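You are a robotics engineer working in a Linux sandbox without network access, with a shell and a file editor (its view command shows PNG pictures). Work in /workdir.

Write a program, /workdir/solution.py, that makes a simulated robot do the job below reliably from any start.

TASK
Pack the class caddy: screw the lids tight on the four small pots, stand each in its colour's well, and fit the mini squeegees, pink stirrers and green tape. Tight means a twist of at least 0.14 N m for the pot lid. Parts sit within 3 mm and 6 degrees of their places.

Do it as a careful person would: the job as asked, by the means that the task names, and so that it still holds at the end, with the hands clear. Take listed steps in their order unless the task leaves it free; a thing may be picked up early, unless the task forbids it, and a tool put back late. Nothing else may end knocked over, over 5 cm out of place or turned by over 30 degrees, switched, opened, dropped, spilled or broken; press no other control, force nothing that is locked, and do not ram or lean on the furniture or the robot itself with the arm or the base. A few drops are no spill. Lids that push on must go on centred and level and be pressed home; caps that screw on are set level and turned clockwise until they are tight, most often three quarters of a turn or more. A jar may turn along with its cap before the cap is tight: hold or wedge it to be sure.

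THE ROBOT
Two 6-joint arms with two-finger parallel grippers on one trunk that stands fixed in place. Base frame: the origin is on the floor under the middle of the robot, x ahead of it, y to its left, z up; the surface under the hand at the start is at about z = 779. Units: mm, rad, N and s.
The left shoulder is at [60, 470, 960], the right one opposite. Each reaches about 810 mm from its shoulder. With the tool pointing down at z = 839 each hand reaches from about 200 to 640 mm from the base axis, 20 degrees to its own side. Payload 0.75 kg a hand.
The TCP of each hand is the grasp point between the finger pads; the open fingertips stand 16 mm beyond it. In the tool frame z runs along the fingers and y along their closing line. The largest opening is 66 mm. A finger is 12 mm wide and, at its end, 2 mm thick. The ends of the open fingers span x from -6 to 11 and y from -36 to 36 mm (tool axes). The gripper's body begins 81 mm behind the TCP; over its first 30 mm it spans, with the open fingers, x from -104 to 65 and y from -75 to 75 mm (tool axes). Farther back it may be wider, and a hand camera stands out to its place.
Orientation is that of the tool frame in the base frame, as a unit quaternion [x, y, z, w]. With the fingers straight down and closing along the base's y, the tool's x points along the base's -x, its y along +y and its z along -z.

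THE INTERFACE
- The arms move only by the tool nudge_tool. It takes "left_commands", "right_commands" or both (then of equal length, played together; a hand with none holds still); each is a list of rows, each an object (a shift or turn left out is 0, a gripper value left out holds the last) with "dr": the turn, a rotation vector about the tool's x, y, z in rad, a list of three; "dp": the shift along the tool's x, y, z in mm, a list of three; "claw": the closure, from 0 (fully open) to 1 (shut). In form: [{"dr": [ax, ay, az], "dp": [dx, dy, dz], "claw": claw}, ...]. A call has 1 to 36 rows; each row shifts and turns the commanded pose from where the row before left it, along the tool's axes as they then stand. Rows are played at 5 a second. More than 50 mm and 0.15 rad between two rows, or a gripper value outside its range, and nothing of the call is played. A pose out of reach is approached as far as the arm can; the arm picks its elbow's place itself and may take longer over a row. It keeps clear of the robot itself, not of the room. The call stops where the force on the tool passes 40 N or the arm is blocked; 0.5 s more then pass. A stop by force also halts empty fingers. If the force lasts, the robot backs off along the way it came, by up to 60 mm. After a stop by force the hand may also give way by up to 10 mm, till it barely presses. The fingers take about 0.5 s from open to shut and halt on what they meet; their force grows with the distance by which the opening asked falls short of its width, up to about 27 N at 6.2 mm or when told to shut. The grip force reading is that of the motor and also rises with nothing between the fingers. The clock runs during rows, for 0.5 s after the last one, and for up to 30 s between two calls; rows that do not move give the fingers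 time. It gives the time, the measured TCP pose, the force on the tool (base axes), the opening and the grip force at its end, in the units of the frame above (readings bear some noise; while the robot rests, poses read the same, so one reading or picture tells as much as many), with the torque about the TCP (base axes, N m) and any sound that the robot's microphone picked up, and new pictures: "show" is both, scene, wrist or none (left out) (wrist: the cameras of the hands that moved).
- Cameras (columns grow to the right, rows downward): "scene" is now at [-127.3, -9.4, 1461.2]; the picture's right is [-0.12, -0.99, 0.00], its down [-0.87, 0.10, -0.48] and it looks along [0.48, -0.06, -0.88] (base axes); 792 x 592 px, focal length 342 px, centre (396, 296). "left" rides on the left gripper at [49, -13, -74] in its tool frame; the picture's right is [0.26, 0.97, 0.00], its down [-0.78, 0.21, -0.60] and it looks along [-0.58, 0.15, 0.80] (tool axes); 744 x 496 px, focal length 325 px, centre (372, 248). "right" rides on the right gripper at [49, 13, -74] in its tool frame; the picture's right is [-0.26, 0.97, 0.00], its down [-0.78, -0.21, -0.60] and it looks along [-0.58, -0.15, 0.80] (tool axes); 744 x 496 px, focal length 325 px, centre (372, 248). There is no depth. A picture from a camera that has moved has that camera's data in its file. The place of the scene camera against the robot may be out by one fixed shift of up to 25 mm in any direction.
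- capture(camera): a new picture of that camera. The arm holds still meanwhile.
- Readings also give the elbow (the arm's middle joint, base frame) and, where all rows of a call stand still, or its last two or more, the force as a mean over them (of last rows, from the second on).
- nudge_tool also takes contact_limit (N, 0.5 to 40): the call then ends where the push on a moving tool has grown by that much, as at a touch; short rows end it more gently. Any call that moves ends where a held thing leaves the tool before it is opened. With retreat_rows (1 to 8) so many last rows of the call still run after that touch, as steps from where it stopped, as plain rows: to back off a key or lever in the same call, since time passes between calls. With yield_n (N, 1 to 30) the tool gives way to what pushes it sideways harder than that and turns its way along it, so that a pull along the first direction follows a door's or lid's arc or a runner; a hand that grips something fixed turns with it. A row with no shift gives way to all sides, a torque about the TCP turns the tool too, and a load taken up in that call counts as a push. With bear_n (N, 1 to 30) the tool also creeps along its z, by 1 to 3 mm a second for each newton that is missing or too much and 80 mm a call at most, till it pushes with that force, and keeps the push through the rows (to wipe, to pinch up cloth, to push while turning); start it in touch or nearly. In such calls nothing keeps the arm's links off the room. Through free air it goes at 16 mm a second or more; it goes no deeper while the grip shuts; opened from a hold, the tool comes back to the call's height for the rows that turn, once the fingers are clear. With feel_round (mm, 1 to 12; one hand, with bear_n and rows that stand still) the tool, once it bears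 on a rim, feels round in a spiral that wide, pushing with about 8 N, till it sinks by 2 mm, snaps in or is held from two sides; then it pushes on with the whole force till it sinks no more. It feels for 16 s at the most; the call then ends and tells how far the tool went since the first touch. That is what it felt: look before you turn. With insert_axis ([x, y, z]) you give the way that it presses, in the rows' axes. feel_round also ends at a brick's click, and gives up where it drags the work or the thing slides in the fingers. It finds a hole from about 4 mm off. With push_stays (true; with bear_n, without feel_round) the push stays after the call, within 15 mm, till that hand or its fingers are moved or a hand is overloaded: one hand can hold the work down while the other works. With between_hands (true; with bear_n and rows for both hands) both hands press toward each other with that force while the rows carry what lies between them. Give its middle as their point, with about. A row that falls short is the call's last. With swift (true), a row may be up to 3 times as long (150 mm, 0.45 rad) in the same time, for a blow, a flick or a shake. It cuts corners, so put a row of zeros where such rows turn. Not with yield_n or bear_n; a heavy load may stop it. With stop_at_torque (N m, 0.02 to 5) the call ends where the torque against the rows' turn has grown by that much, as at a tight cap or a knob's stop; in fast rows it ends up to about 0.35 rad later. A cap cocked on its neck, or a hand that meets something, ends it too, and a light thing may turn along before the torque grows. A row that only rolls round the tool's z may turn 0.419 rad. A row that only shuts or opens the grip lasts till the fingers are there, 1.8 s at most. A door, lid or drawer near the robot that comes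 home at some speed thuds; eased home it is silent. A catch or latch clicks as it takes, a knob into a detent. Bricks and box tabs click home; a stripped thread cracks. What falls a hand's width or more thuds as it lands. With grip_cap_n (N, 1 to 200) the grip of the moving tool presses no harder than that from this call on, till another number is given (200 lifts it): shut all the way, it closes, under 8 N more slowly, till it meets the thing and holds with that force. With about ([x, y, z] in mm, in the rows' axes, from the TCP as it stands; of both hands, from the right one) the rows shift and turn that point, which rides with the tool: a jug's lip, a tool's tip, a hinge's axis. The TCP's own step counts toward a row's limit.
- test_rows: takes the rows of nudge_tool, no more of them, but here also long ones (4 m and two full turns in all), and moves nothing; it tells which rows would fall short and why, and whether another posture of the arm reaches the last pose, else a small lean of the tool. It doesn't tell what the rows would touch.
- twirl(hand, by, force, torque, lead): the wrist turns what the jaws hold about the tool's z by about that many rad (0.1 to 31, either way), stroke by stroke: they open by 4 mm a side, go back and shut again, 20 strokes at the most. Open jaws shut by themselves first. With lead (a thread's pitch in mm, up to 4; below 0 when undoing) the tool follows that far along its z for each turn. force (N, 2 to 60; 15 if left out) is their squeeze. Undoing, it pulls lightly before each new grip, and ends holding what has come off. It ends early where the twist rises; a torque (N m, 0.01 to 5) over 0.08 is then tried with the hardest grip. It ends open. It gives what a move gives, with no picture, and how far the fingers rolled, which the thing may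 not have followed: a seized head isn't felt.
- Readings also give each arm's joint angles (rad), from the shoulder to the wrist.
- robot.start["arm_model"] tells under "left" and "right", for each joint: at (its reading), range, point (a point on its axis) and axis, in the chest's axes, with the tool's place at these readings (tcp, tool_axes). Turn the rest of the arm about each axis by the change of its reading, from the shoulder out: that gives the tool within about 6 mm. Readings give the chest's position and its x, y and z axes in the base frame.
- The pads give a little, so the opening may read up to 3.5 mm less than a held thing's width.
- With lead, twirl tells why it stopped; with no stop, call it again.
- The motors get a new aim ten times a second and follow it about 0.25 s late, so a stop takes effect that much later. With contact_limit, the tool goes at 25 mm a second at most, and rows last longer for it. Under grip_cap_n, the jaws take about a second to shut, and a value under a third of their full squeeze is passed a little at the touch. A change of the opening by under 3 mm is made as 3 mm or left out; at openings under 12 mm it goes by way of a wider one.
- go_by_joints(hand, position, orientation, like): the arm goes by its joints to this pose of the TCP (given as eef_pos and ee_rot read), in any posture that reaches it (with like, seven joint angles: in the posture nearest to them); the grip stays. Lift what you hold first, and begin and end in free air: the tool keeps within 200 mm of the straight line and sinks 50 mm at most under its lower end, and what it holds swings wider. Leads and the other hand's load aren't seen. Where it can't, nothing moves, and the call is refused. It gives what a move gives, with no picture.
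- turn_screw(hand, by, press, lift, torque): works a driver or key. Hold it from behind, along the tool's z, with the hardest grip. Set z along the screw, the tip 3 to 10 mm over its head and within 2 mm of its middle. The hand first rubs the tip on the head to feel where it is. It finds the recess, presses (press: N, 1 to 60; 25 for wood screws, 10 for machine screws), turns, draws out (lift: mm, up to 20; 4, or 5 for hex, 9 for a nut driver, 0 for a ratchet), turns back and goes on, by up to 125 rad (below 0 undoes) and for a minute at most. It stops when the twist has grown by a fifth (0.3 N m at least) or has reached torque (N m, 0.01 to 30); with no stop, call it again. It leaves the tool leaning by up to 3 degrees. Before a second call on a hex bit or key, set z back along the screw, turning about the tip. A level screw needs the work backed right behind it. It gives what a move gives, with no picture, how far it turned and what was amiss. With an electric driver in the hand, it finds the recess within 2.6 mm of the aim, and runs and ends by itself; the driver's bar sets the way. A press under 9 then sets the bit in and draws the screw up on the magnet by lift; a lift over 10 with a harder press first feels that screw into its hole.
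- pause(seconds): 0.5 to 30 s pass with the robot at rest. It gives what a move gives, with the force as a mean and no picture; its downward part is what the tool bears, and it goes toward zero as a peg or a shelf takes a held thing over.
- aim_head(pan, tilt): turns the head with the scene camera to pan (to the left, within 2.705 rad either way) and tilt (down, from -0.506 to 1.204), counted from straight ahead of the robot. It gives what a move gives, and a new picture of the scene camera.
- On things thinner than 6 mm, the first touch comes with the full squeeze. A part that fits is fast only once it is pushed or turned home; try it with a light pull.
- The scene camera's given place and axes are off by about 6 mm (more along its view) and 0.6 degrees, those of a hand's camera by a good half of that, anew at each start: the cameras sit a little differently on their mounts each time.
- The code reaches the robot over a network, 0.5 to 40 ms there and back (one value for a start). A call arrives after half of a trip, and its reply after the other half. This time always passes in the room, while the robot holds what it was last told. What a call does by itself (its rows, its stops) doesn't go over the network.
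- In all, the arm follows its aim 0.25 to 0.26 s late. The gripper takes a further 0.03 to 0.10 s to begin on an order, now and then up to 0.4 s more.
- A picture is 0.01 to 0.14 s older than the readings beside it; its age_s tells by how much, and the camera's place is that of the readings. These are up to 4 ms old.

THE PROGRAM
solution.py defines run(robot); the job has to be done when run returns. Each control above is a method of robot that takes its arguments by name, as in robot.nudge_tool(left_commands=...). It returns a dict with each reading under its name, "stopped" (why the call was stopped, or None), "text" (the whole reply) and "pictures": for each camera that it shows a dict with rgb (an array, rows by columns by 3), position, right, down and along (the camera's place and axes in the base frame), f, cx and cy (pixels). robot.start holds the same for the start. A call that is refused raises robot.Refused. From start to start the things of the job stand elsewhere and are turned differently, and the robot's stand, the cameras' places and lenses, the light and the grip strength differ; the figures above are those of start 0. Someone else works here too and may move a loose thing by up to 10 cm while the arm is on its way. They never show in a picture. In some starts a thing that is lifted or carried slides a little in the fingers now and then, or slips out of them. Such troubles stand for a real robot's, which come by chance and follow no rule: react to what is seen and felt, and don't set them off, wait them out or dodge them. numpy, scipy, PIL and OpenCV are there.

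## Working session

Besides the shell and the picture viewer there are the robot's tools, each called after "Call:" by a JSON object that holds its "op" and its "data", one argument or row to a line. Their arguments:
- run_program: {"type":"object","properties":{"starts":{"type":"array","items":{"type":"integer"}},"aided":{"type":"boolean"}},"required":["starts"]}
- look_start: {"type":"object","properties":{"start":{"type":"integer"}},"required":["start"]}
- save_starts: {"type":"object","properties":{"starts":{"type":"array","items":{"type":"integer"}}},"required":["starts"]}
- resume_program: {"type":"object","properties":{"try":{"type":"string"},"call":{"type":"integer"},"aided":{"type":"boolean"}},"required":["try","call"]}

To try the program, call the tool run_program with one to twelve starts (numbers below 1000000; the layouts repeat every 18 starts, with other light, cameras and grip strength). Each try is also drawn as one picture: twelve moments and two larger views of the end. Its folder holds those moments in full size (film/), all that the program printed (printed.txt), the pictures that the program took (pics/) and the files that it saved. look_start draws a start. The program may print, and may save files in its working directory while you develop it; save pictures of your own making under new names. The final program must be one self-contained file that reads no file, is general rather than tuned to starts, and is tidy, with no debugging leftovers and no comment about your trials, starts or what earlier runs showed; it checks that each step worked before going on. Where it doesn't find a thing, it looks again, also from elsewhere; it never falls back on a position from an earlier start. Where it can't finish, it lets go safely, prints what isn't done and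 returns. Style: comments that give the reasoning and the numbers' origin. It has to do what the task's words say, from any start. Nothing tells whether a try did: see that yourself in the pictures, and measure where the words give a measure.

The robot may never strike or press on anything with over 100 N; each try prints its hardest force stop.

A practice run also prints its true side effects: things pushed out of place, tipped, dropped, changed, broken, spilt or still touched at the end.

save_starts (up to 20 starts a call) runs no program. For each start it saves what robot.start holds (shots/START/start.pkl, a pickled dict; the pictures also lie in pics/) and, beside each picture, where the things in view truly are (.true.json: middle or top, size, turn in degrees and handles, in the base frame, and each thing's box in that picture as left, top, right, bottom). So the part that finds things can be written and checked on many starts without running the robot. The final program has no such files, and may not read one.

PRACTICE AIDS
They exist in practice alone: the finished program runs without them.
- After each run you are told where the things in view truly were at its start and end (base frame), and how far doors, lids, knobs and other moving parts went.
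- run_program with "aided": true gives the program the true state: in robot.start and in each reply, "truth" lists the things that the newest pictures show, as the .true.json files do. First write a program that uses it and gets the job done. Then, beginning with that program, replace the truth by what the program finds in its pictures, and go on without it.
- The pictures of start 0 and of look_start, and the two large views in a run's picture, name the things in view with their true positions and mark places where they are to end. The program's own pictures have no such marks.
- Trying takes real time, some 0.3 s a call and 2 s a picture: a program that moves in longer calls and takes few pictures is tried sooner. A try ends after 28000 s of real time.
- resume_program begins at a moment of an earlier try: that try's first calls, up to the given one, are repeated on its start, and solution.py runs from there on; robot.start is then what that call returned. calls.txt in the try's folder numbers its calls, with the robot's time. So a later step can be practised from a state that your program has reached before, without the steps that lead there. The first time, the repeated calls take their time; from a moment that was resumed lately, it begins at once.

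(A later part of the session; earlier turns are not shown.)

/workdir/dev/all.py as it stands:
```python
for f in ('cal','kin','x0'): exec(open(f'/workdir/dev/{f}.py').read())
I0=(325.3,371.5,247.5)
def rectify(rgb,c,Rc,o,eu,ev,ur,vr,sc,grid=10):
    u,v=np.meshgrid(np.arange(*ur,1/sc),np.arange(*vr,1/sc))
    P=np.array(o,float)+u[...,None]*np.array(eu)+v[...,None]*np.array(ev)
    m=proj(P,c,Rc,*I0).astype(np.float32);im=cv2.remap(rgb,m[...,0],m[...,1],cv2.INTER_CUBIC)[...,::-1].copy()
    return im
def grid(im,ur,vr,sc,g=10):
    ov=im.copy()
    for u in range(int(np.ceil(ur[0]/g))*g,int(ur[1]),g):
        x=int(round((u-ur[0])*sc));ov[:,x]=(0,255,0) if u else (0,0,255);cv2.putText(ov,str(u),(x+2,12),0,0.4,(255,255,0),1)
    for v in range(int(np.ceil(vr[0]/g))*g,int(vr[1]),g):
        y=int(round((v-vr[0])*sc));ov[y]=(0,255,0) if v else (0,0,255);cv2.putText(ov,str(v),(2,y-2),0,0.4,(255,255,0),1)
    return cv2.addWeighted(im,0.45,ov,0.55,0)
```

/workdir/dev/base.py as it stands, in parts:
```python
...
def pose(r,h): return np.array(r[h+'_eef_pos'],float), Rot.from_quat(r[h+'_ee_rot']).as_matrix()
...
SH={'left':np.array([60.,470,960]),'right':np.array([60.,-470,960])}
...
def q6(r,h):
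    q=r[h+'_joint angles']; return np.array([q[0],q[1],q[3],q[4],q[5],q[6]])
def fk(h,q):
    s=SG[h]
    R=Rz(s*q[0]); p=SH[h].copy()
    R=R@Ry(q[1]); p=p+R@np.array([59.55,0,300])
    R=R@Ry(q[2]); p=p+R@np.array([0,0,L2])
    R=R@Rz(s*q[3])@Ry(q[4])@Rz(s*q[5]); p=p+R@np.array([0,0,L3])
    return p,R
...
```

```bash
cd /workdir && cat > /tmp/v.py <<'F'
exec(open('/workdir/dev/all.py').read())
import json,glob,os
for s in sorted(map(int,os.listdir('shots'))):
    r=pickle.load(open(f'shots/{s}/start.pkl','rb'));T=json.load(open(glob.glob(f'shots/{s}/pics/*scene*.true.json')[0]))['things']
    c=[t for t in T if t['name']=='class caddy'];p=r['pictures']['scene']
    e=[np.round(np.linalg.norm(fk(h,q6(r,h))[0]-pose(r,h)[0]),1) for h in SH]
    print(s,s%18,c and (c[0]['centre'],c[0]['yaw'],c[0]['foot_top_z']),e,np.round(p['position']),round(p['f']),round(r['pictures']['left']['f'],1),p['rgb'].shape,r['chest position'],r['head pan, tilt'],len(T))
F
python3 /tmp/v.py
```

```text
0 0 ([438.0, 44.0, 800.0], -97.0, [779.0, 821.0]) [np.float64(0.5), np.float64(0.4)] [-127.   -9. 1461.] 342 325.3 (592, 792, 3) [-0.1, 0.1, 960.0] [-0.117, 1.068] 16
1 1 ([465.0, -65.0, 800.0], -90.0, [779.0, 821.0]) [np.float64(0.7), np.float64(0.7)] [-130.   -9. 1459.] 321 325.3 (592, 792, 3) [0.0, 0.1, 960.0] [-0.113, 1.093] 15
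2 2 ([540.0, 20.0, 800.0], -85.0, [779.0, 821.0]) [np.float64(0.6), np.float64(0.6)] [-116.   -5. 1471.] 327 325.3 (592, 792, 3) [0.2, -0.1, 959.9] [-0.052, 0.949] 15
3 3 ([516.0, -109.0, 800.0], -92.0, [779.0, 821.0]) [np.float64(0.5), np.float64(0.4)] [-104.  -30. 1493.] 379 325.3 (592, 792, 3) [-0.1, -0.1, 960.2] [-0.279, 0.728] 15
4 4 ([533.0, -71.0, 800.0], -100.0, [779.0, 821.0]) [np.float64(0.7), np.float64(0.4)] [-121.   -5. 1466.] 310 325.3 (592, 792, 3) [0.0, 0.1, 960.1] [-0.056, 1.004] 15
5 5 ([426.0, 33.0, 800.0], -86.0, [779.0, 821.0]) [np.float64(0.6), np.float64(0.9)] [-132.   -8. 1457.] 315 325.3 (592, 792, 3) [-0.0, -0.0, 959.8] [-0.103, 1.121] 16
6 6 ([543.0, 43.0, 800.0], -86.0, [779.0, 821.0]) [np.float64(0.2), np.float64(0.4)] [-120.   16. 1470.] 412 325.3 (592, 792, 3) [-0.3, -0.1, 960.0] [0.185, 0.969] 15
7 7 ([546.0, -30.0, 800.0], -86.0, [779.0, 821.0]) [np.float64(0.4), np.float64(0.3)] [-111.   -1. 1478.] 297 325.3 (592, 792, 3) [-0.2, -0.1, 960.1] [-0.014, 0.88] 15
8 8 ([588.0, -19.0, 800.0], -84.0, [779.0, 821.0]) [np.float64(0.2), np.float64(0.4)] [-119.   -2. 1468.] 345 325.3 (592, 792, 3) [0.0, -0.1, 960.0] [-0.023, 0.986] 15
9 9 ([548.0, 31.0, 800.0], -91.0, [779.0, 821.0]) [np.float64(0.4), np.float64(0.4)] [-116.   -1. 1472.] 360 325.3 (592, 792, 3) [-0.1, 0.0, 960.2] [-0.014, 0.942] 15
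10 10 ([530.0, 41.0, 800.0], -89.0, [779.0, 821.0]) [np.float64(0.4), np.float64(0.1)] [-109.   22. 1484.] 381 325.3 (592, 792, 3) [0.2, -0.1, 960.0] [0.22, 0.82] 15
11 11 ([508.0, -56.0, 800.0], -89.0, [779.0, 821.0]) [np.float64(0.4), np.float64(0.5)] [-105.  -16. 1488.] 357 325.3 (592, 792, 3) [0.0, -0.1, 959.8] [-0.152, 0.778] 15
12 12 ([489.0, -127.0, 800.0], -83.0, [779.0, 821.0]) [np.float64(0.4), np.float64(0.4)] [-124.  -30. 1469.] 412 325.3 (592, 792, 3) [0.1, 0.1, 960.2] [-0.344, 0.976] 16
13 13 ([483.0, -39.0, 800.0], -92.0, [779.0, 821.0]) [np.float64(0.7), np.float64(0.2)] [-116.  -24. 1475.] 336 325.3 (592, 792, 3) [0.1, 0.0, 960.0] [-0.264, 0.913] 15
14 14 ([470.0, -17.0, 800.0], -96.0, [779.0, 821.0]) [np.float64(0.3), np.float64(0.4)] [-102.   -4. 1491.] 404 325.3 (592, 792, 3) [0.0, 0.2, 960.1] [-0.04, 0.75] 15
15 15 ([526.0, -11.0, 800.0], -91.0, [779.0, 821.0]) [np.float64(0.4), np.float64(0.3)] [-112.   13. 1477.] 365 325.3 (592, 792, 3) [-0.0, -0.1, 960.1] [0.133, 0.89] 15
16 16 ([476.0, 79.0, 800.0], -83.0, [779.0, 821.0]) [np.float64(0.6), np.float64(0.3)] [-128.   -1. 1460.] 348 325.3 (592, 792, 3) [0.1, 0.0, 960.1] [-0.012, 1.08] 15
17 17 ([520.0, 21.0, 800.0], -92.0, [779.0, 821.0]) [np.float64(0.6), np.float64(0.5)] [-103.   -5. 1489.] 328 325.3 (592, 792, 3) [-0.1, 0.1, 959.9] [-0.045, 0.77] 15
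18 0 ([438.0, 44.0, 800.0], -97.0, [779.0, 821.0]) [np.float64(0.3), np.float64(0.3)] [-109.   -9. 1481.] 354 325.3 (592, 792, 3) [0.1, -0.2, 960.0] [-0.089, 0.85] 16
19 1 ([465.0, -65.0, 800.0], -90.0, [779.0, 821.0]) [np.float64(1.1), np.float64(0.4)] [-116.  -26. 1476.] 379 325.3 (592, 792, 3) [-0.1, 0.1, 960.0] [-0.279, 0.895] 15
37 1 ([465.0, -65.0, 800.0], -90.0, [779.0, 821.0]) [np.float64(0.4), np.float64(0.5)] [-122.  -30. 1470.] 331 325.3 (592, 792, 3) [-0.1, 0.2, 960.0] [-0.335, 0.96] 15
100 10 ([530.0, 41.0, 800.0], -89.0, [779.0, 821.0]) [np.float64(0.6), np.float64(0.5)] [-125.   17. 1464.] 302 325.3 (592, 792, 3) [0.0, -0.1, 960.1] [0.201, 1.033] 15
257 5 ([426.0, 33.0, 800.0], -86.0, [779.0, 821.0]) [np.float64(0.6), np.float64(0.4)] [-133.   18. 1458.] 373 325.3 (592, 792, 3) [0.1, 0.0, 960.0] [0.243, 1.11] 16
1003 13 ([483.0, -39.0, 800.0], -92.0, [779.0, 821.0]) [np.float64(0.4), np.float64(0.4)] [-122.  -18. 1468.] 407 325.3 (592, 792, 3) [-0.0, -0.2, 960.1] [-0.209, 0.991] 16
5008 4 ([533.0, -71.0, 800.0], -100.0, [779.0, 821.0]) [np.float64(0.4), np.float64(0.7)] [-105.   -8. 1486.] 410 325.3 (592, 792, 3) [-0.0, 0.0, 959.9] [-0.08, 0.794] 15
77777 17 ([520.0, 21.0, 800.0], -92.0, [779.0, 821.0]) [np.float64(0.4), np.float64(0.4)] [-111.   -0. 1478.] 406 325.3 (592, 792, 3) [0.1, 0.1, 960.1] [-0.003, 0.878] 15
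123456 12 ([489.0, -127.0, 800.0], -83.0, [779.0, 821.0]) [np.float64(0.4), np.float64(0.5)] [-123.  -16. 1466.] 300 325.3 (592, 792, 3) [-0.1, 0.1, 960.0] [-0.192, 1.005] 15
900001 1 ([465.0, -65.0, 800.0], -90.0, [779.0, 821.0]) [np.float64(0.2), np.float64(0.5)] [-118.  -36. 1477.] 307 325.3 (592, 792, 3) [-0.1, 0.2, 960.0] [-0.387, 0.885] 16
```

```bash
cd /workdir; ls; ls dev runs; wc -l dev/*.py; cat dev/base.py; cat dev/kin.py
```

```text
dev
pics
runs
shots
solution.py
start0
dev:
all.py
base.py
cal.py
kin.py
mk.sh
mont.py
servo.py
x0.py

runs:
002_start1
003_start0
004_start0
005_start0
006_start0
007_start0
008_start0
009_start0
010_start0
011_start0
012_start0
013_start0
014_start0
   14 dev/all.py
   67 dev/base.py
   77 dev/cal.py
   20 dev/kin.py
   13 dev/mont.py
   69 dev/servo.py
    1 dev/x0.py
  261 total
import numpy as np, pickle, time
from scipy.spatial.transform import Rotation as Rot
np.set_printoptions(precision=2, suppress=True, linewidth=200)
DOWN=np.array([[-1.,0,0],[0,1,0],[0,0,-1]])
def Rz(a): return Rot.from_rotvec([0,0,a]).as_matrix()
def Ry(a): return Rot.from_rotvec([0,a,0]).as_matrix()
def Rx(a): return Rot.from_rotvec([a,0,0]).as_matrix()
def pose(r,h): return np.array(r[h+'_eef_pos'],float), Rot.from_quat(r[h+'_ee_rot']).as_matrix()
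def rows_to(p0,R0,p1,R1,step=30,rstep=0.14,claw=None,n=None):
    rv=Rot.from_matrix(R0.T@R1).as_rotvec()
    if n is None: n=max(1,int(np.ceil(max(np.linalg.norm(p1-p0)/step,np.linalg.norm(rv)/rstep))))
    rows=[];R=R0
    for i in range(n):
        row={'dp':list(map(float,R.T@(p1-p0)/n)),'dr':list(map(float,rv/n))}
        if claw is not None: row['claw']=claw
        rows.append(row);R=R@Rot.from_rotvec(rv/n).as_matrix()
    return rows
def show(r,h,tag=''):
    p,R=pose(r,h)
    print(tag,h,'t',r['time'],'p',p,'rv',np.degrees(Rot.from_matrix(R@DOWN.T).as_rotvec()),'F',r[h+'_force'],'T',r[h+'_ft_torque'],'w',r[h+'_width'],r[h+'_grip_force'],'q',r[h+'_joint angles'],'stop',r['stopped'])
L1=np.hypot(300,59.55); A1=np.arctan2(59.55,300); L2=300.; L3=199.7
SH={'left':np.array([60.,470,960]),'right':np.array([60.,-470,960])}
SG={'left':-1,'right':1}
def q6(r,h):
    q=r[h+'_joint angles']; return np.array([q[0],q[1],q[3],q[4],q[5],q[6]])
def fk(h,q):
    s=SG[h]
    R=Rz(s*q[0]); p=SH[h].copy()
    R=R@Ry(q[1]); p=p+R@np.array([59.55,0,300])
    R=R@Ry(q[2]); p=p+R@np.array([0,0,L2])
    R=R@Rz(s*q[3])@Ry(q[4])@Rz(s*q[5]); p=p+R@np.array([0,0,L3])
    return p,R
def ik(h,p,R,near=None):
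    s=SG[h]
    w=p-R[:,2]*L3-SH[h]
    hd=np.arctan2(w[1],w[0]); rr=np.hypot(w[0],w[1]); d=np.linalg.norm(w)
    c=(d*d-L1*L1-L2*L2)/(2*L1*L2)
    if c>1: return None
    b=np.arccos(c)
    a=np.arctan2(rr,w[2])-np.arctan2(L2*np.sin(b),L1+L2*np.cos(b))
    q1=a-A1; q2=b+A1
    M=(Rz(hd)@Ry(q1+q2)).T@R
    q4=np.arccos(np.clip(M[2,2],-1,1)); q3=np.arctan2(M[1,2],M[0,2]); q5=np.arctan2(M[2,1],-M[2,0])
    return np.array([s*hd,q1,q2,s*q3,q4,s*q5])
def toolR(head,tilt,roll=0.): return Rz(head)@Ry(-tilt)@DOWN@Rz(roll)
RANGE=np.array([[-3.05,3.05],[-1.81,1.22],[0.3,3.1],[-3.05,3.05],[-1.83,2.19],[-3.05,3.05]])
def ok(h,p,R):
    q=ik(h,p,R)
    return q is not None and np.all(q>RANGE[:,0]) and np.all(q<RANGE[:,1]) and q[4]>0.2
def heading(h,p): return np.arctan2(p[1]-SH[h][1],p[0]-SH[h][0])
class Bot:
    def __init__(s,robot):
        s.robot=robot; s.r=robot.start; s.cmd={h:pose(s.r,h) for h in SH}; s.log=[]; s.rec('start',None)
    def rec(s,tag,h):
        d=dict(s.r); d['cmd']={k:(v[0].copy(),v[1].copy()) for k,v in s.cmd.items()}; d['tag']=tag; d['hand']=h; s.log.append(d)
    def go(s,h,p,R,pic=False,tag='',settle=1,step=30,rstep=0.14,claw=None,**k):
        p=np.array(p,float)
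        rows=rows_to(*s.cmd[h],p,R,step=step,rstep=rstep,claw=claw)+[{}]*settle
        while rows:
            kk=dict(k)
            if pic and len(rows)<=36: kk['show']=pic if isinstance(pic,str) else 'wrist'
            s.r=s.robot.nudge_tool(**{h+'_commands':rows[:36]},**kk); rows=rows[36:]
        s.cmd[h]=(p,R); s.rec(tag,h)
        q=ik(h,p,R)
        print(tag,h,'t',s.r['time'],'cmd',p,'err',pose(s.r,h)[0]-p,'dq',None if q is None else np.round((q6(s.r,h)-q)*1000),'F',s.r[h+'_force'],s.r['stopped'])
    def save(s): pickle.dump(s.log,open('log.pkl','wb'))
def thing(r,name): return [t for t in r['truth'] if t['name']==name] if isinstance(r['truth'],list) else [t for t in r['truth']['things'] if t['name']==name]
CAMP={'left':np.array([49.,-13,-74]),'right':np.array([49.,13,-74])}
CAMR={h:Rot.from_matrix(np.array([[0.2571*s,0.9664,0],[-0.7752,0.2063*s,-0.597],[-0.577,0.1535*s,0.8022]]).T).as_matrix() for h,s in(('left',1),('right',-1))}
def EX(v): return Rot.from_rotvec(v).as_matrix()
# x: base shift(3), base tilt(2), joint offsets(6), cam shift(3), cam rot(3)
def true_tool(h,q,x):
    p,R=fk(h,q+x[5:11]);B=EX([x[3],x[4],0])
    return SH[h]+x[:3]+B@(p-SH[h]),B@R
def true_cam(h,q,x):
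    p,R=true_tool(h,q,x);return p+R@(CAMP[h]+x[11:14]),R@EX(x[14:17])@CAMR[h]
def true_ik(h,p,R,x):
    B=EX([x[3],x[4],0]);q=ik(h,SH[h]+B.T@(p-SH[h]-x[:3]),B.T@R)
    return None if q is None else q-x[5:11]
def qread(r,h):
    q=q6(r,h);p,R=pose(r,h);p0,R0=fk(h,q)
    J=np.array([np.r_[(fk(h,q+d)[0]-p0),Rot.from_matrix(fk(h,q+d)[1]@R0.T).as_rotvec()]/1e-5 for d in np.eye(6)*1e-5]).T
    w=np.array([10,10,10,1500,1500,1500.]);y=np.r_[p-p0,Rot.from_matrix(R@R0.T).as_rotvec()]
    return q+np.linalg.lstsq(np.vstack([J*w[:,None],np.eye(6)*3000]),np.r_[y*w,np.zeros(6)],rcond=None)[0]
def jac(h,q):
    p0,R0=fk(h,q)
    return np.array([np.r_[(fk(h,q+d)[0]-p0)/1000,Rot.from_matrix(fk(h,q+d)[1]@R0.T).as_rotvec()]/1e-5 for d in np.eye(6)*1e-5]).T
```

```bash
cd /workdir; cat dev/servo.py; cat dev/mk.sh; cat dev/x0.py; cat dev/mont.py
```

```text
class Arm:
    def __init__(s,bot,h,x):
        s.b=bot;s.h=h;s.x=x;s.cmd=pose(bot.r,h);s.q=qread(bot.r,h);s.qc=s.q.copy()
        s.E=np.array([[-.003,-.022,-.008,-.006,-.006,-.006],[.003,.008,.008,.006,.006,.006]])
    def tool(s): return true_tool(s.h,s.q,s.x)
    def send(s,qs,extra=(),**k):
        rows=[];p,R=s.cmd
        for q in qs:
            p1,R1=fk(s.h,q);rows+=rows_to(p,R,p1,R1,step=45,rstep=0.145);p,R=p1,R1
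        rows+=list(extra)
        while rows:
            kk=dict(k)
            if len(rows)>36: kk.pop('show',None)
            s.b.call('nudge_tool',s.h,**{s.h+'_commands':rows[:36]},**kk);rows=rows[36:]
            if s.b.r['stopped']: break
        if len(qs): s.cmd=(p,R);s.qc=qs[-1]
        if s.b.r['stopped']: print('STOP',s.b.r['stopped']);s.resync()
    def resync(s): s.cmd=pose(s.b.r,s.h);s.qc=s.q.copy()
    def line(s,p,R,step=25,rstep=0.12,**k):
        p=np.array(p,float);p0,R0=s.tool();rv=Rot.from_matrix(R0.T@R).as_rotvec()
        n=max(1,int(np.ceil(max(np.linalg.norm(p-p0)/step,np.linalg.norm(rv)/rstep))))
        qs=[true_ik(s.h,p0+(p-p0)*t,R0@EX(rv*t),s.x) for t in np.arange(1,n+1)/n]
        if any(q is None for q in qs): raise RuntimeError('reach %s'%p)
        s.path(qs,**k)
    def joint(s,p,R,**k):
        q=true_ik(s.h,np.array(p,float),R,s.x);n=int(np.ceil(np.abs((q-s.q)/[.06,.06,.1,.12,.12,.14]).max()))
        s.path([s.q+(q-s.q)*t for t in np.arange(1,n+1)/n],**k)
    def path(s,qs,**k):
        prev=s.q.copy();off=s.qc-s.q;out=[];dr=np.zeros(6)
        for q in qs:
            d=q-prev;m=np.abs(d)>0.0005;dr=np.where(m,np.sign(d),dr)
            off=np.where(m,np.where(d>0,s.E[1],s.E[0]),off);prev=np.where(m,q,prev);out.append(prev+off)
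        q0=s.q.copy();s.send(out,extra=[{}],**k)
        if s.b.r['stopped']: return
        for j in range(6):
            if dr[j]!=0 and (len(qs)>1 or (s.q[j]-q0[j])*dr[j]>-0.001): s.E[int(dr[j]>0),j]=s.qc[j]-s.q[j]
    def servo(s,p,R,tol=0.5,n=6,v=False):
        p=np.array(p,float)
        for i in range(n+1):
            p0,R0=s.tool();e=p0-p;a=Rot.from_matrix(R0@R.T).as_rotvec()
            if v: print('   servo',i,e,np.degrees(a),'E',np.round(s.E*1000).astype(int).tolist())
            if i==n or (np.linalg.norm(e)<tol and np.linalg.norm(a)<0.008): return e
            s.path([true_ik(s.h,p,R,s.x)])
    def grip(s,w,**k):
        s.send([],extra=[{'claw':float(np.clip(1-w/66,0,1))},{}],**k);return s.b.r[s.h+'_width']
    def pic(s,tag='pic'):
        s.b.call('capture',s.h,tag=tag,camera=s.h)
class Bot2:
    def __init__(s,robot,X):
        s.robot=robot;s.r=robot.start;s.log=[];s.arm={h:Arm(s,h,X[h]) for h in SH}
    def call(s,name,h,tag='',**k):
        r=getattr(s.robot,name)(**k)
        if 'left_eef_pos' in r:
            s.r=r
            for a in s.arm.values(): a.q=qread(r,a.h)
        d={**s.r,**r};d['pictures']=r.get('pictures',{});d.update(hand=h,tag=tag,name=name,args=k,qc={a.h:a.qc for a in s.arm.values()});s.log.append(d);return r
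    def save(s): pickle.dump(s.log,open('log.pkl','wb'))
    def th(s,name): return thing(s.r,name)
def tr(b,names,near=None,d=80):
    out=[]
    for t in b.r['truth']:
        if any(n in t['name'] for n in names) and (near is None or np.hypot(*(np.array(t['centre'][:2])-near[:2]))<d):
            out.append({k:v for k,v in t.items() if k not in('size','box','foot_top_z')})
    return out
def st(a,tag=''):
    p,R=a.tool();r=a.b.r;h=a.h
    print(tag,'t',r['time'],'p',p,'z',R[:,2]*57.3,'q5 %.2f'%a.q[5],'F',r[h+'_force'],'T',r[h+'_ft_torque'],'w',r[h+'_width'],r[h+'_grip_force'],'stop',r['stopped'])
def extra(r):
    return [l for l in r['text'].split('\n') if not l.startswith(('left_','right_','chest','head pan','time:','left joints','right joints'))]
cd /workdir; cat dev/base.py dev/kin.py dev/x0.py dev/servo.py $1 > solution.py
cat >> solution.py <<'F'
def run(robot):
    b=Bot2(robot,X0)
    try: main(b)
    finally: b.save()
F
X0={'left':np.array([5.59857, 1.92954, 1.91445, 0.00554, -0.00031, 0.01594, -0.00524, 0.00419, -0.02237, 0.00784, 0.06215, 3.57364, 0.628, -2.30765, -0.00436, -0.00863, -0.00026]),'right':np.array([-7.46663, 7.40144, -0.06933, -0.00124, -0.01112, 0.01812, 0.00935, -0.00038, -0.09165, -0.01107, 0.04488, -3.62862, 3.11949, 3.51428, 0.00129, 0.00133, -0.0])}
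import pickle,numpy as np,cv2,sys
run,tags,cols,sc=sys.argv[1],sys.argv[2].split(','),int(sys.argv[3]),float(sys.argv[4])
crop=eval(sys.argv[5]) if len(sys.argv)>5 else None
log=pickle.load(open(run+'/log.pkl','rb'))
T=[]
for i,r in enumerate(log):
    if r['tag'] in tags or str(i) in tags:
        for c,p in r['pictures'].items():
            im=p['rgb'][:496,:744]
            if crop: im=im[crop[1]:crop[3],crop[0]:crop[2]]
            t=cv2.resize(im,None,fx=sc,fy=sc,interpolation=cv2.INTER_AREA if sc<1 else cv2.INTER_CUBIC)[...,::-1].copy(); cv2.putText(t,f"{i} {r['tag']}",(5,t.shape[0]-5),0,0.5,(0,255,0),1); T.append(t)
while len(T)%cols: T.append(T[0]*0)
cv2.imwrite('/tmp/ov.png',np.vstack([np.hstack(T[i:i+cols]) for i in range(0,len(T),cols)]))
```

```bash
cd /workdir; cat dev/cal.py; cat /tmp/ba3.py; cat dev/all.py
```

```text
exec(open('/workdir/dev/base.py').read())
import cv2
from scipy.ndimage import map_coordinates
from scipy.optimize import least_squares
G0=dict(wu0=-90,wu1=-30,wu2=30,wu3=90,wv=-30,ro=28,s0=-97,s1=-48,sv=37,sl=37,sw=6,t0=68,t1=103,tl=9.5,tw=5.5,L=250,W=125)
def rect(cu,cv,l,w,step,marg=1.):
    P=[];N=[]
    for (ax,half,oh) in ((0,l/2,w/2),(1,w/2,l/2)):
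        t=np.linspace(-half+marg,half-marg,step[ax])
        for sg in(-1,1):
            p=np.zeros((len(t),3));p[:,ax]=t;p[:,1-ax]=sg*oh;p+= [cu,cv,0];n=np.zeros_like(p);n[:,1-ax]=sg
            P.append(p);N.append(n)
    return np.vstack(P),np.vstack(N)
def model(g):
    P=[];N=[];K=[]
    a=np.linspace(0,2*np.pi,48,endpoint=False);n=np.stack([np.cos(a),np.sin(a),0*a],1)
    for i in range(4):
        P.append(n*g['ro']+[g['wu%d'%i],g['wv'],0]);N.append(n);K+=[i]*48
    for k in('s0','s1'):
        p,n=rect(g[k],g['sv'],g['sl'],g['sw'],(12,3),1.5);P.append(p);N.append(n);K+=[4]*len(p)
    for k in('t0','t1'):
        p,n=rect(g[k],g['sv'],g['tl'],g['tw'],(4,3),1.5);P.append(p);N.append(n);K+=[4]*len(p)
    p,n=rect(0,0,g['L'],g['W'],(40,20),4);P.append(p);N.append(n);K+=[5]*len(p)
    return np.vstack(P),np.vstack(N),np.array(K)
def camof(pic): return np.array(pic['position'],float),Rot.from_matrix(np.array([pic['right'],pic['down'],pic['along']]).T).as_matrix()
def proj(P,c,Rc,f,cx,cy):
    X=(P-c)@Rc; return X[...,:2]/np.maximum(X[...,2:],1e-3)*f+[cx,cy]
def samp(img,xy):
    xy=xy.astype(np.float32); sh=xy.shape[:-1]
    xy=xy.reshape(-1,sh[-1],2)
    return cv2.remap(img,xy[...,0],xy[...,1],cv2.INTER_LINEAR,borderMode=cv2.BORDER_REPLICATE).reshape(sh+img.shape[2:])
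def feats(rgb):
    x=np.log(cv2.GaussianBlur(rgb.astype(np.float32),(0,0),0.6)+12)
    return x
# log-colour step from the wood to each feature
DIR=np.array([[-0.15,-0.9,-0.3],[0.3,0.55,0.1],[0.3,0.6,1.1],[-0.3,0.3,1.1],[-1,-1,-0.8],[0,0,0]]);DIR[:5]/=np.linalg.norm(DIR[:5],axis=1)[:,None]
def fmask(rgb):
    m=(rgb.max(2)<85).astype(np.uint8); m=cv2.morphologyEx(m,cv2.MORPH_OPEN,np.ones((9,9)))
    m[:140]=0
    n,l,st,_=cv2.connectedComponentsWithStats(m); m=np.isin(l,[i for i in range(1,n) if st[i,4]>5000]).astype(np.uint8)
    return cv2.dilate(m,np.ones((13,13)))
def pert(c,Rc,x): return c+x[:3],Rot.from_rotvec(x[3:]).as_matrix()@Rc
def measure(F,M,Pw,Nw,K,c,Rc,I,rng):
    uv=proj(Pw,c,Rc,*I); T=np.cross(Nw,[0,0,1]); t=proj(Pw+0.1*T,c,Rc,*I)-uv; t/=np.linalg.norm(t,axis=1)[:,None]+1e-9
    n=np.stack([t[:,1],-t[:,0]],1); n*=np.sign(((proj(Pw+0.1*Nw,c,Rc,*I)-uv)*n).sum(1))[:,None]
    s=np.arange(-rng-1,rng+1.01,0.5); pr=samp(F,uv[:,None]+s[None,:,None]*n[:,None])
    g=pr[:,:-2]-pr[:,2:]
    sc=np.where((K==5)[:,None],np.linalg.norm(g,axis=2),(g*DIR[K][:,None]).sum(2))
    j=np.argmax(sc[:,1:-1],1)+1;i=np.arange(len(j)); a,b,cc=sc[i,j-1],sc[i,j],sc[i,j+1]
    off=s[1:-1][j]+0.5*np.clip(0.5*(a-cc)/np.minimum(a-2*b+cc,-1e-6),-1,1)
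    e=uv+off[:,None]*n
    good=(b>0.05)&(b>=a)&(b>=cc)&(e[:,0]>3)&(e[:,0]<740)&(e[:,1]>3)&(e[:,1]<492)&(((Pw-c)@Rc)[:,2]>10)
    good&=samp(M,e[:,None])[:,0]==0
    return good,e,n
def coarse(F,M,Pw,Nw,K,c,Rc,I):
    k=K<5;Pw=Pw[k];Nw=Nw[k];K=K[k]
    Fb=cv2.GaussianBlur(F,(0,0),1.5);best=(-1e9,)
    for roll in np.radians([-4,-2,0,2,4]):
      for dz in (-8,0,8):
        Rr=Rc@Rz(roll)
        R0=Rr
        for ax in np.radians(np.arange(-7,7.1,0.5)):
            Rs=R0@Rx(ax)@np.array([Ry(a) for a in np.radians(np.arange(-7,7.1,0.5))])
            cc=c+[0,0,dz]
            ui=proj((Pw-2.2*Nw)[None],cc,Rs,*I);uo=proj((Pw+2.2*Nw)[None],cc,Rs,*I)
            v=(ui[...,0]>0)&(ui[...,0]<743)&(ui[...,1]>0)&(ui[...,1]<495)&(samp(M,ui)==0)
            sc=(np.clip(((samp(Fb,ui)-samp(Fb,uo))*DIR[K]).sum(-1),-0.4,0.4)*v).sum(1)
            j=np.argmax(sc)
            if sc[j]>best[0]: best=(sc[j],cc,Rs[j])
    return best[1:]
def refine(F,M,Pw,Nw,K,c,Rc,I,rngs=(8,6,4,3,2,2)):
    for rg in rngs:
        good,e,n=measure(F,M,Pw,Nw,K,c,Rc,I,rg)
        if rg>3: good&=K<5
        f=lambda x:np.r_[((proj(Pw[good],*pert(c,Rc,x),*I)-e[good])*n[good]).sum(1),x[:3]/10,x[3:]/0.1]
        s=least_squares(f,np.zeros(6),loss='cauchy',f_scale=rg/5,x_scale=[1,1,1,.01,.01,.01]);c,Rc=pert(c,Rc,s.x)
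    return c,Rc,good,e,n,s.fun[:-6]
exec(open('/workdir/dev/cal.py').read());exec(open('/workdir/dev/kin.py').read())
log=pickle.load(open('/workdir/runs/004_start0/log.pkl','rb'))
V=pickle.load(open('/tmp/V2.pkl','rb'))
G1=dict(wu0=-90,wu1=-30,wu2=30,wu3=90,wv=-28,ro=28,s0=-95,s1=-45,sv=38,sl=37,sw=5.7,t0=68,t1=103,tl=8.5,tw=4.5,L=250,W=125)
Rw=Rz(np.radians(-97));ow=np.array([438,44,803.])
I0=np.array([325.3,371.5,247.5]);P,N,K=model(G1);Pw=P@Rw.T+ow
obs=[]
for i,c,Rc in V:
    h=log[i]['hand']
    rgb=log[i]['pictures'][h]['rgb'];F=cv2.GaussianBlur(rgb.astype(np.float32),(0,0),0.6)/120
    obs.append((h,qread(log[i],h))+measure(F,fmask(rgb),Pw,N@Rw.T,K,c,Rc,{'left':[326.4,371.9,250.3],'right':[323,372.4,247.1]}[h],3))
S=np.r_[8,8,8,.01,.01,[.05]*6,2,2,2,[.005]*3]
def f(z):
    X={'left':z[:17]*S,'right':z[17:]*S}
    return np.concatenate([((proj(Pw[gd],*true_cam(h,q,X[h]),*I0)-e[gd])*n[gd]).sum(1) for h,q,gd,e,n in obs]+[z*1.0])
z=least_squares(f,np.zeros(34),loss='soft_l1',max_nfev=15).x
s=least_squares(f,z,loss='cauchy',f_scale=0.5,max_nfev=25)
print(np.median(np.abs(s.fun)))
X={'left':s.x[:17]*S,'right':s.x[17:]*S}
for h in X: print(h,X[h][:3],np.degrees(X[h][3:11]),X[h][11:14],np.degrees(X[h][14:]))
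open('/workdir/dev/x0.py','w').write('X0={'+','.join(f"'{h}':np.array({np.round(X[h],5).tolist()})" for h in X)+'}\n')
for f in ('cal','kin','x0'): exec(open(f'/workdir/dev/{f}.py').read())
I0=(325.3,371.5,247.5)
def rectify(rgb,c,Rc,o,eu,ev,ur,vr,sc,grid=10):
    u,v=np.meshgrid(np.arange(*ur,1/sc),np.arange(*vr,1/sc))
    P=np.array(o,float)+u[...,None]*np.array(eu)+v[...,None]*np.array(ev)
    m=proj(P,c,Rc,*I0).astype(np.float32);im=cv2.remap(rgb,m[...,0],m[...,1],cv2.INTER_CUBIC)[...,::-1].copy()
    return im
def grid(im,ur,vr,sc,g=10):
    ov=im.copy()
    for u in range(int(np.ceil(ur[0]/g))*g,int(ur[1]),g):
        x=int(round((u-ur[0])*sc));ov[:,x]=(0,255,0) if u else (0,0,255);cv2.putText(ov,str(u),(x+2,12),0,0.4,(255,255,0),1)
    for v in range(int(np.ceil(vr[0]/g))*g,int(vr[1]),g):
        y=int(round((v-vr[0])*sc));ov[y]=(0,255,0) if v else (0,0,255);cv2.putText(ov,str(v),(2,y-2),0,0.4,(255,255,0),1)
    return cv2.addWeighted(im,0.45,ov,0.55,0)
```

View /workdir/start0/pics/000_scene.png

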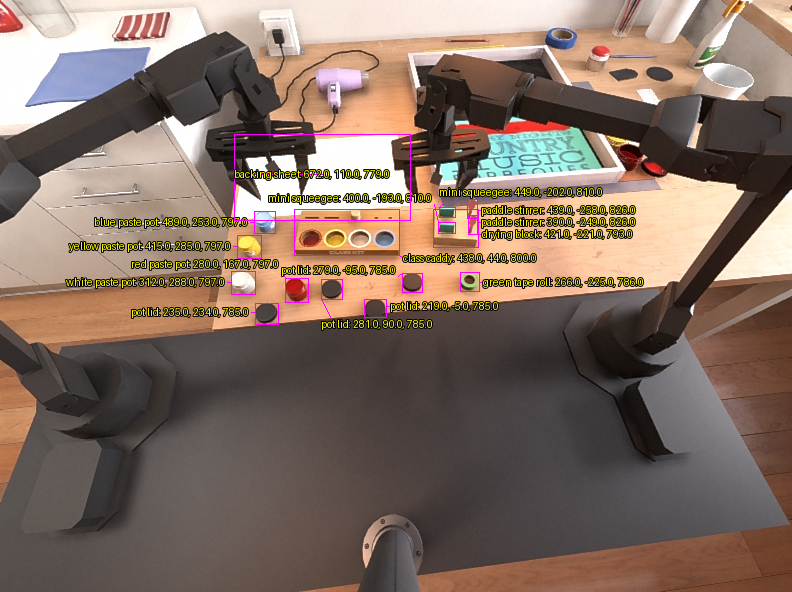

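```bash
cd /workdir; python3 - <<'E'
import json,glob
for s in range(18):
    T={}
    for f in sorted(glob.glob(f'shots/{s}/pics/*.true.json')):
        d=json.load(open(f)); d=d['things'] if isinstance(d,dict) else d
        for t in d: T[(t['name'],tuple(t.get('centre',t.get('top',[0]))))]=t
    print(s,' | '.join(f"{n.replace(' paste pot','').replace('class ','').replace('pot ','').replace('mini ','').replace('paddle ','').replace(' tape roll','T').replace('drying ','')[:7]} {c[0]},{c[1]}"+(f" y{t.get('yaw')}" if 'caddy' in n or 'block' in n else '') for (n,c),t in sorted(T.items()) if not 'squee' in n and not 'stirr' in n))
E
cat shots/0/pics/*scene.true.json | head -c 3500
```

```text
0 backing 672.0,110.0 | blue 489.0,253.0 | caddy 438.0,44.0 y-97.0 | block 421.0,-221.0 y-100.0 | greenT 266.0,-225.0 | lid 219.0,-5.0 | lid 235.0,234.0 | lid 279.0,-95.0 | lid 281.0,90.0 | red 280.0,167.0 | white 312.0,288.0 | yellow 415.0,285.0
1 blue 461.0,118.0 | caddy 465.0,-65.0 y-90.0 | block 406.0,-285.0 y-94.0 | greenT 547.0,-300.0 | lid 305.0,-301.0 | lid 315.0,6.0 | lid 331.0,-160.0 | lid 449.0,-395.0 | red 334.0,108.0 | white 347.0,184.0 | yellow 480.0,191.0
2 blue 546.0,225.0 | caddy 540.0,20.0 y-85.0 | block 510.0,-177.0 y-90.0 | greenT 462.0,-286.0 | lid 323.0,81.0 | lid 367.0,-207.0 | lid 369.0,-44.0 | lid 407.0,192.0 | red 421.0,46.0 | white 436.0,270.0 | yellow 583.0,302.0
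3 blue 574.0,75.0 | caddy 516.0,-109.0 y-92.0 | block 518.0,-313.0 y-83.0 | greenT 387.0,-446.0 | lid 369.0,-287.0 | lid 371.0,-26.0 | lid 372.0,-173.0 | lid 383.0,-99.0 | red 375.0,94.0 | white 456.0,140.0 | yellow 576.0,150.0
4 blue 388.0,106.0 | caddy 533.0,-71.0 y-100.0 | block 514.0,-288.0 y-94.0 | greenT 416.0,-302.0 | lid 337.0,-108.0 | lid 392.0,11.0 | lid 402.0,-438.0 | lid 406.0,-105.0 | red 384.0,-208.0 | white 394.0,190.0 | yellow 564.0,141.0
5 backing 672.0,110.0 | blue 362.0,224.0 | caddy 426.0,33.0 y-86.0 | block 436.0,-174.0 y-86.0 | greenT 313.0,-201.0 | lid 247.0,50.0 | lid 266.0,-123.0 | lid 275.0,127.0 | lid 305.0,-28.0 | red 250.0,214.0 | white 444.0,290.0 | yellow 443.0,212.0
6 blue 432.0,244.0 | caddy 543.0,43.0 y-86.0 | block 510.0,-162.0 y-79.0 | greenT 414.0,-107.0 | lid 339.0,-87.0 | lid 396.0,-222.0 | lid 412.0,60.0 | lid 415.0,-40.0 | red 343.0,225.0 | white 408.0,135.0 | yellow 585.0,254.0
7 blue 527.0,167.0 | caddy 546.0,-30.0 y-86.0 | block 523.0,-233.0 y-81.0 | greenT 321.0,-270.0 | lid 391.0,-10.0 | lid 398.0,-97.0 | lid 422.0,-187.0 | lid 473.0,-443.0 | red 425.0,93.0 | white 424.0,202.0 | yellow 357.0,167.0
8 blue 414.0,87.0 | caddy 588.0,-19.0 y-84.0 | block 544.0,-264.0 y-79.0 | greenT 654.0,-254.0 | lid 435.0,9.0 | lid 437.0,-136.0 | lid 491.0,-376.0 | lid 562.0,230.0 | red 408.0,183.0 | white 486.0,184.0 | yellow 636.0,166.0
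9 blue 601.0,219.0 | caddy 548.0,31.0 y-91.0 | block 570.0,-175.0 y-100.0 | greenT 493.0,-371.0 | lid 413.0,87.0 | lid 432.0,-14.0 | lid 440.0,-159.0 | lid 568.0,-365.0 | red 403.0,175.0 | white 418.0,253.0 | yellow 503.0,228.0
10 blue 355.0,211.0 | caddy 530.0,41.0 y-89.0 | block 531.0,-205.0 y-103.0 | greenT 410.0,117.0 | lid 337.0,76.0 | lid 381.0,-188.0 | lid 393.0,-21.0 | lid 494.0,288.0 | red 581.0,291.0 | white 362.0,304.0 | yellow 428.0,220.0
11 blue 501.0,131.0 | caddy 508.0,-56.0 y-89.0 | block 501.0,-267.0 y-87.0 | greenT 407.0,-264.0 | lid 388.0,-93.0 | lid 403.0,7.0 | lid 435.0,200.0 | lid 448.0,-401.0 | red 387.0,106.0 | white 574.0,158.0 | yellow 334.0,179.0
12 backing 722.0,-40.0 | blue 392.0,60.0 | caddy 489.0,-127.0 y-83.0 | block 488.0,-353.0 y-88.0 | greenT 352.0,-407.0 | lid 289.0,-73.0 | lid 319.0,-285.0 | lid 359.0,-169.0 | lid 362.0,-85.0 | red 366.0,144.0 | white 303.0,53.0 | yellow 538.0,63.0
13 blue 345.0,33.0 | caddy 483.0,-39.0 y-92.0 | block 466.0,-252.0 y-104.0 | greenT 466.0,-411.0 | lid 327.0,-90.0 | lid 331.0,-265.0 | lid 348.0,-339.0 | lid 532.0,172.0 | red 312.0,125.0 | white 385.0,154.0 | yellow 465.0,185.0
14 blue 565.0,166.0 | caddy 470.0,-17.0 y-96.0 | block 532.0,-220.0 y-96.0 | greenT 459.0,-348.0 | lid 328.0,78.0 | lid 346.0,-4.0 | lid 348.0,169.0 | lid 402.0,-198.0 | red 425.0,160.0 | white 410.0,246.0 | yellow 570.0,244.0
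15 blue 580.0,168.0 | caddy 526.0,-11.0 y-91.0 | block 493.0,-225.0 y-94.0 | greenT 379.0,-246.0 | lid 354.0,8.0 | lid 362.0,-84.0 | lid 380.0,-169.0 | lid 427.0,-336.0 | red 454.0,163.0 | white 365.0,197.0 | yellow 474.0,242.0
16 blue 498.0,262.0 | caddy 476.0,79.0 y-83.0 | block 448.0,-124.0 y-86.0 | greenT 458.0,-229.0 | lid 303.0,43.0 | lid 332.0,-169.0 | lid 345.0,340.0 | lid 350.0,-88.0 | red 370.0,267.0 | white 301.0,188.0 | yellow 482.0,339.0
17 blue 591.0,192.0 | caddy 520.0,21.0 y-92.0 | block 497.0,-222.0 y-88.0 | greenT 358.0,-304.0 | lid 322.0,278.0 | lid 338.0,171.0 | lid 363.0,-48.0 | lid 379.0,71.0 | red 427.0,199.0 | white 558.0,289.0 | yellow 411.0,269.0
{"time_s": 0.0, "things": [{"name": "class caddy", "centre": [438.0, 44.0, 800.0], "size": [250.0, 125.0, 42.0], "yaw": -97.0, "tilt": 0, "foot_top_z": [779.0, 821.0], "box": [294, 209, 399, 255]}, {"name": "red paste pot", "centre": [280.0, 167.0, 797.0], "size": [44.0, 44.0, 36.0], "yaw": 171.0, "tilt": 0, "foot_top_z": [779.0, 815.0], "box": [285, 278, 308, 302]}, {"name": "yellow paste pot", "centre": [415.0, 285.0, 797.0], "size": [44.0, 44.0, 36.0], "yaw": -96.0, "tilt": 0, "foot_top_z": [779.0, 815.0], "box": [237, 235, 261, 258]}, {"name": "white paste pot", "centre": [312.0, 288.0, 797.0], "size": [44.0, 44.0, 36.0], "yaw": -155.0, "tilt": 0, "foot_top_z": [779.0, 815.0], "box": [231, 271, 255, 294]}, {"name": "blue paste pot", "centre": [489.0, 253.0, 797.0], "size": [44.0, 44.0, 36.0], "yaw": -1.0, "tilt": 0, "foot_top_z": [779.0, 815.0], "box": [254, 211, 275, 233]}, {"name": "mini squeegee", "centre": [400.0, -193.0, 810.0], "size": [36.0, 9.0, 52.0], "yaw": -100.0, "tilt": 0, "foot_top_z": [784.0, 836.0], "box": [438, 222, 455, 233]}, {"name": "paddle stirrer", "centre": [390.0, -249.0, 826.0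], "size": [16.0, 4.0, 85.0], "yaw": -100.0, "tilt": 0, "foot_top_z": [784.0, 869.0], "box": [468, 215, 477, 234]}, {"name": "mini squeegee", "centre": [449.0, -202.0, 810.0], "size": [36.0, 9.0, 52.0], "yaw": -100.0, "tilt": 0, "foot_top_z": [784.0, 836.0], "box": [439, 207, 455, 217]}, {"name": "paddle stirrer", "centre": [439.0, -258.0, 826.0], "size": [16.0, 4.0, 85.0], "yaw": -100.0, "tilt": 0, "foot_top_z": [784.0, 869.0], "box": [467, 199, 477, 218]}, {"name": "green tape roll", "centre": [266.0, -225.0, 786.0], "size": [41.0, 41.0, 15.0], "yaw": -122.0, "tilt": 0, "foot_top_z": [779.0, 794.0], "box": [460, 272, 479, 291]}, {"name": "pot lid", "centre": [281.0, 90.0, 785.0], "size": [46.0, 46.0, 12.0], "yaw": -164.0, "tilt": 0, "foot_top_z": [779.0, 791.0], "box": [321, 279, 342, 299]}, {"name": "pot lid", "centre": [219.0, -5.0, 785.0], "size": [46.0, 46.0, 12.0], "yaw": -126.0, "tilt": 0, "foot_top_z": [779.0, 791.0], "box": [364, 299, 386, 317]}, {"name": "pot lid", "centre": [235.0, 234.0, 785.0], "size": [46.0, 46.0, 12.0], "yaw": 173.0, "tilt": 0, "foot_top_z": [779.0, 791.0], "box": [255, 303, 278, 324]}, {"name": "pot lid", "centre": [279.0, -95.0, 785.0], "size": [46.0, 46.0, 12.0], "yaw": -61.0, "tilt": 0, "foot_top_z": [779.0, 791.0], "box": [402, 273, 422, 292]}, {"name": "drying block", "centre": [421.0, -221.0, 793.0], "size": [104.0, 90.0, 29.0], "yaw": -100.0, "tilt": 0, "foot_top_z": [779.0, 808.0], "box": [433, 209, 478, 247]}, {"name": "backing sheet", "centre": [672.0, 110.0, 779.0], "corners": [[822.0, -120.0, 779.0], [822.0, 340.0, 779.0], [522.0, 340.0, 779.0], [522.0, -120.0, 779.0]], "top_z": 779.0, "own_corners": [[522.0, 340.0, 779.0], [522.0, -120.0, 779.0], [822.0, -120.0, 779.0], [822.0, 340.0, 779.0]], "lies_open": 1.0, "box": [234,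 134, 410, 220]}]}
```

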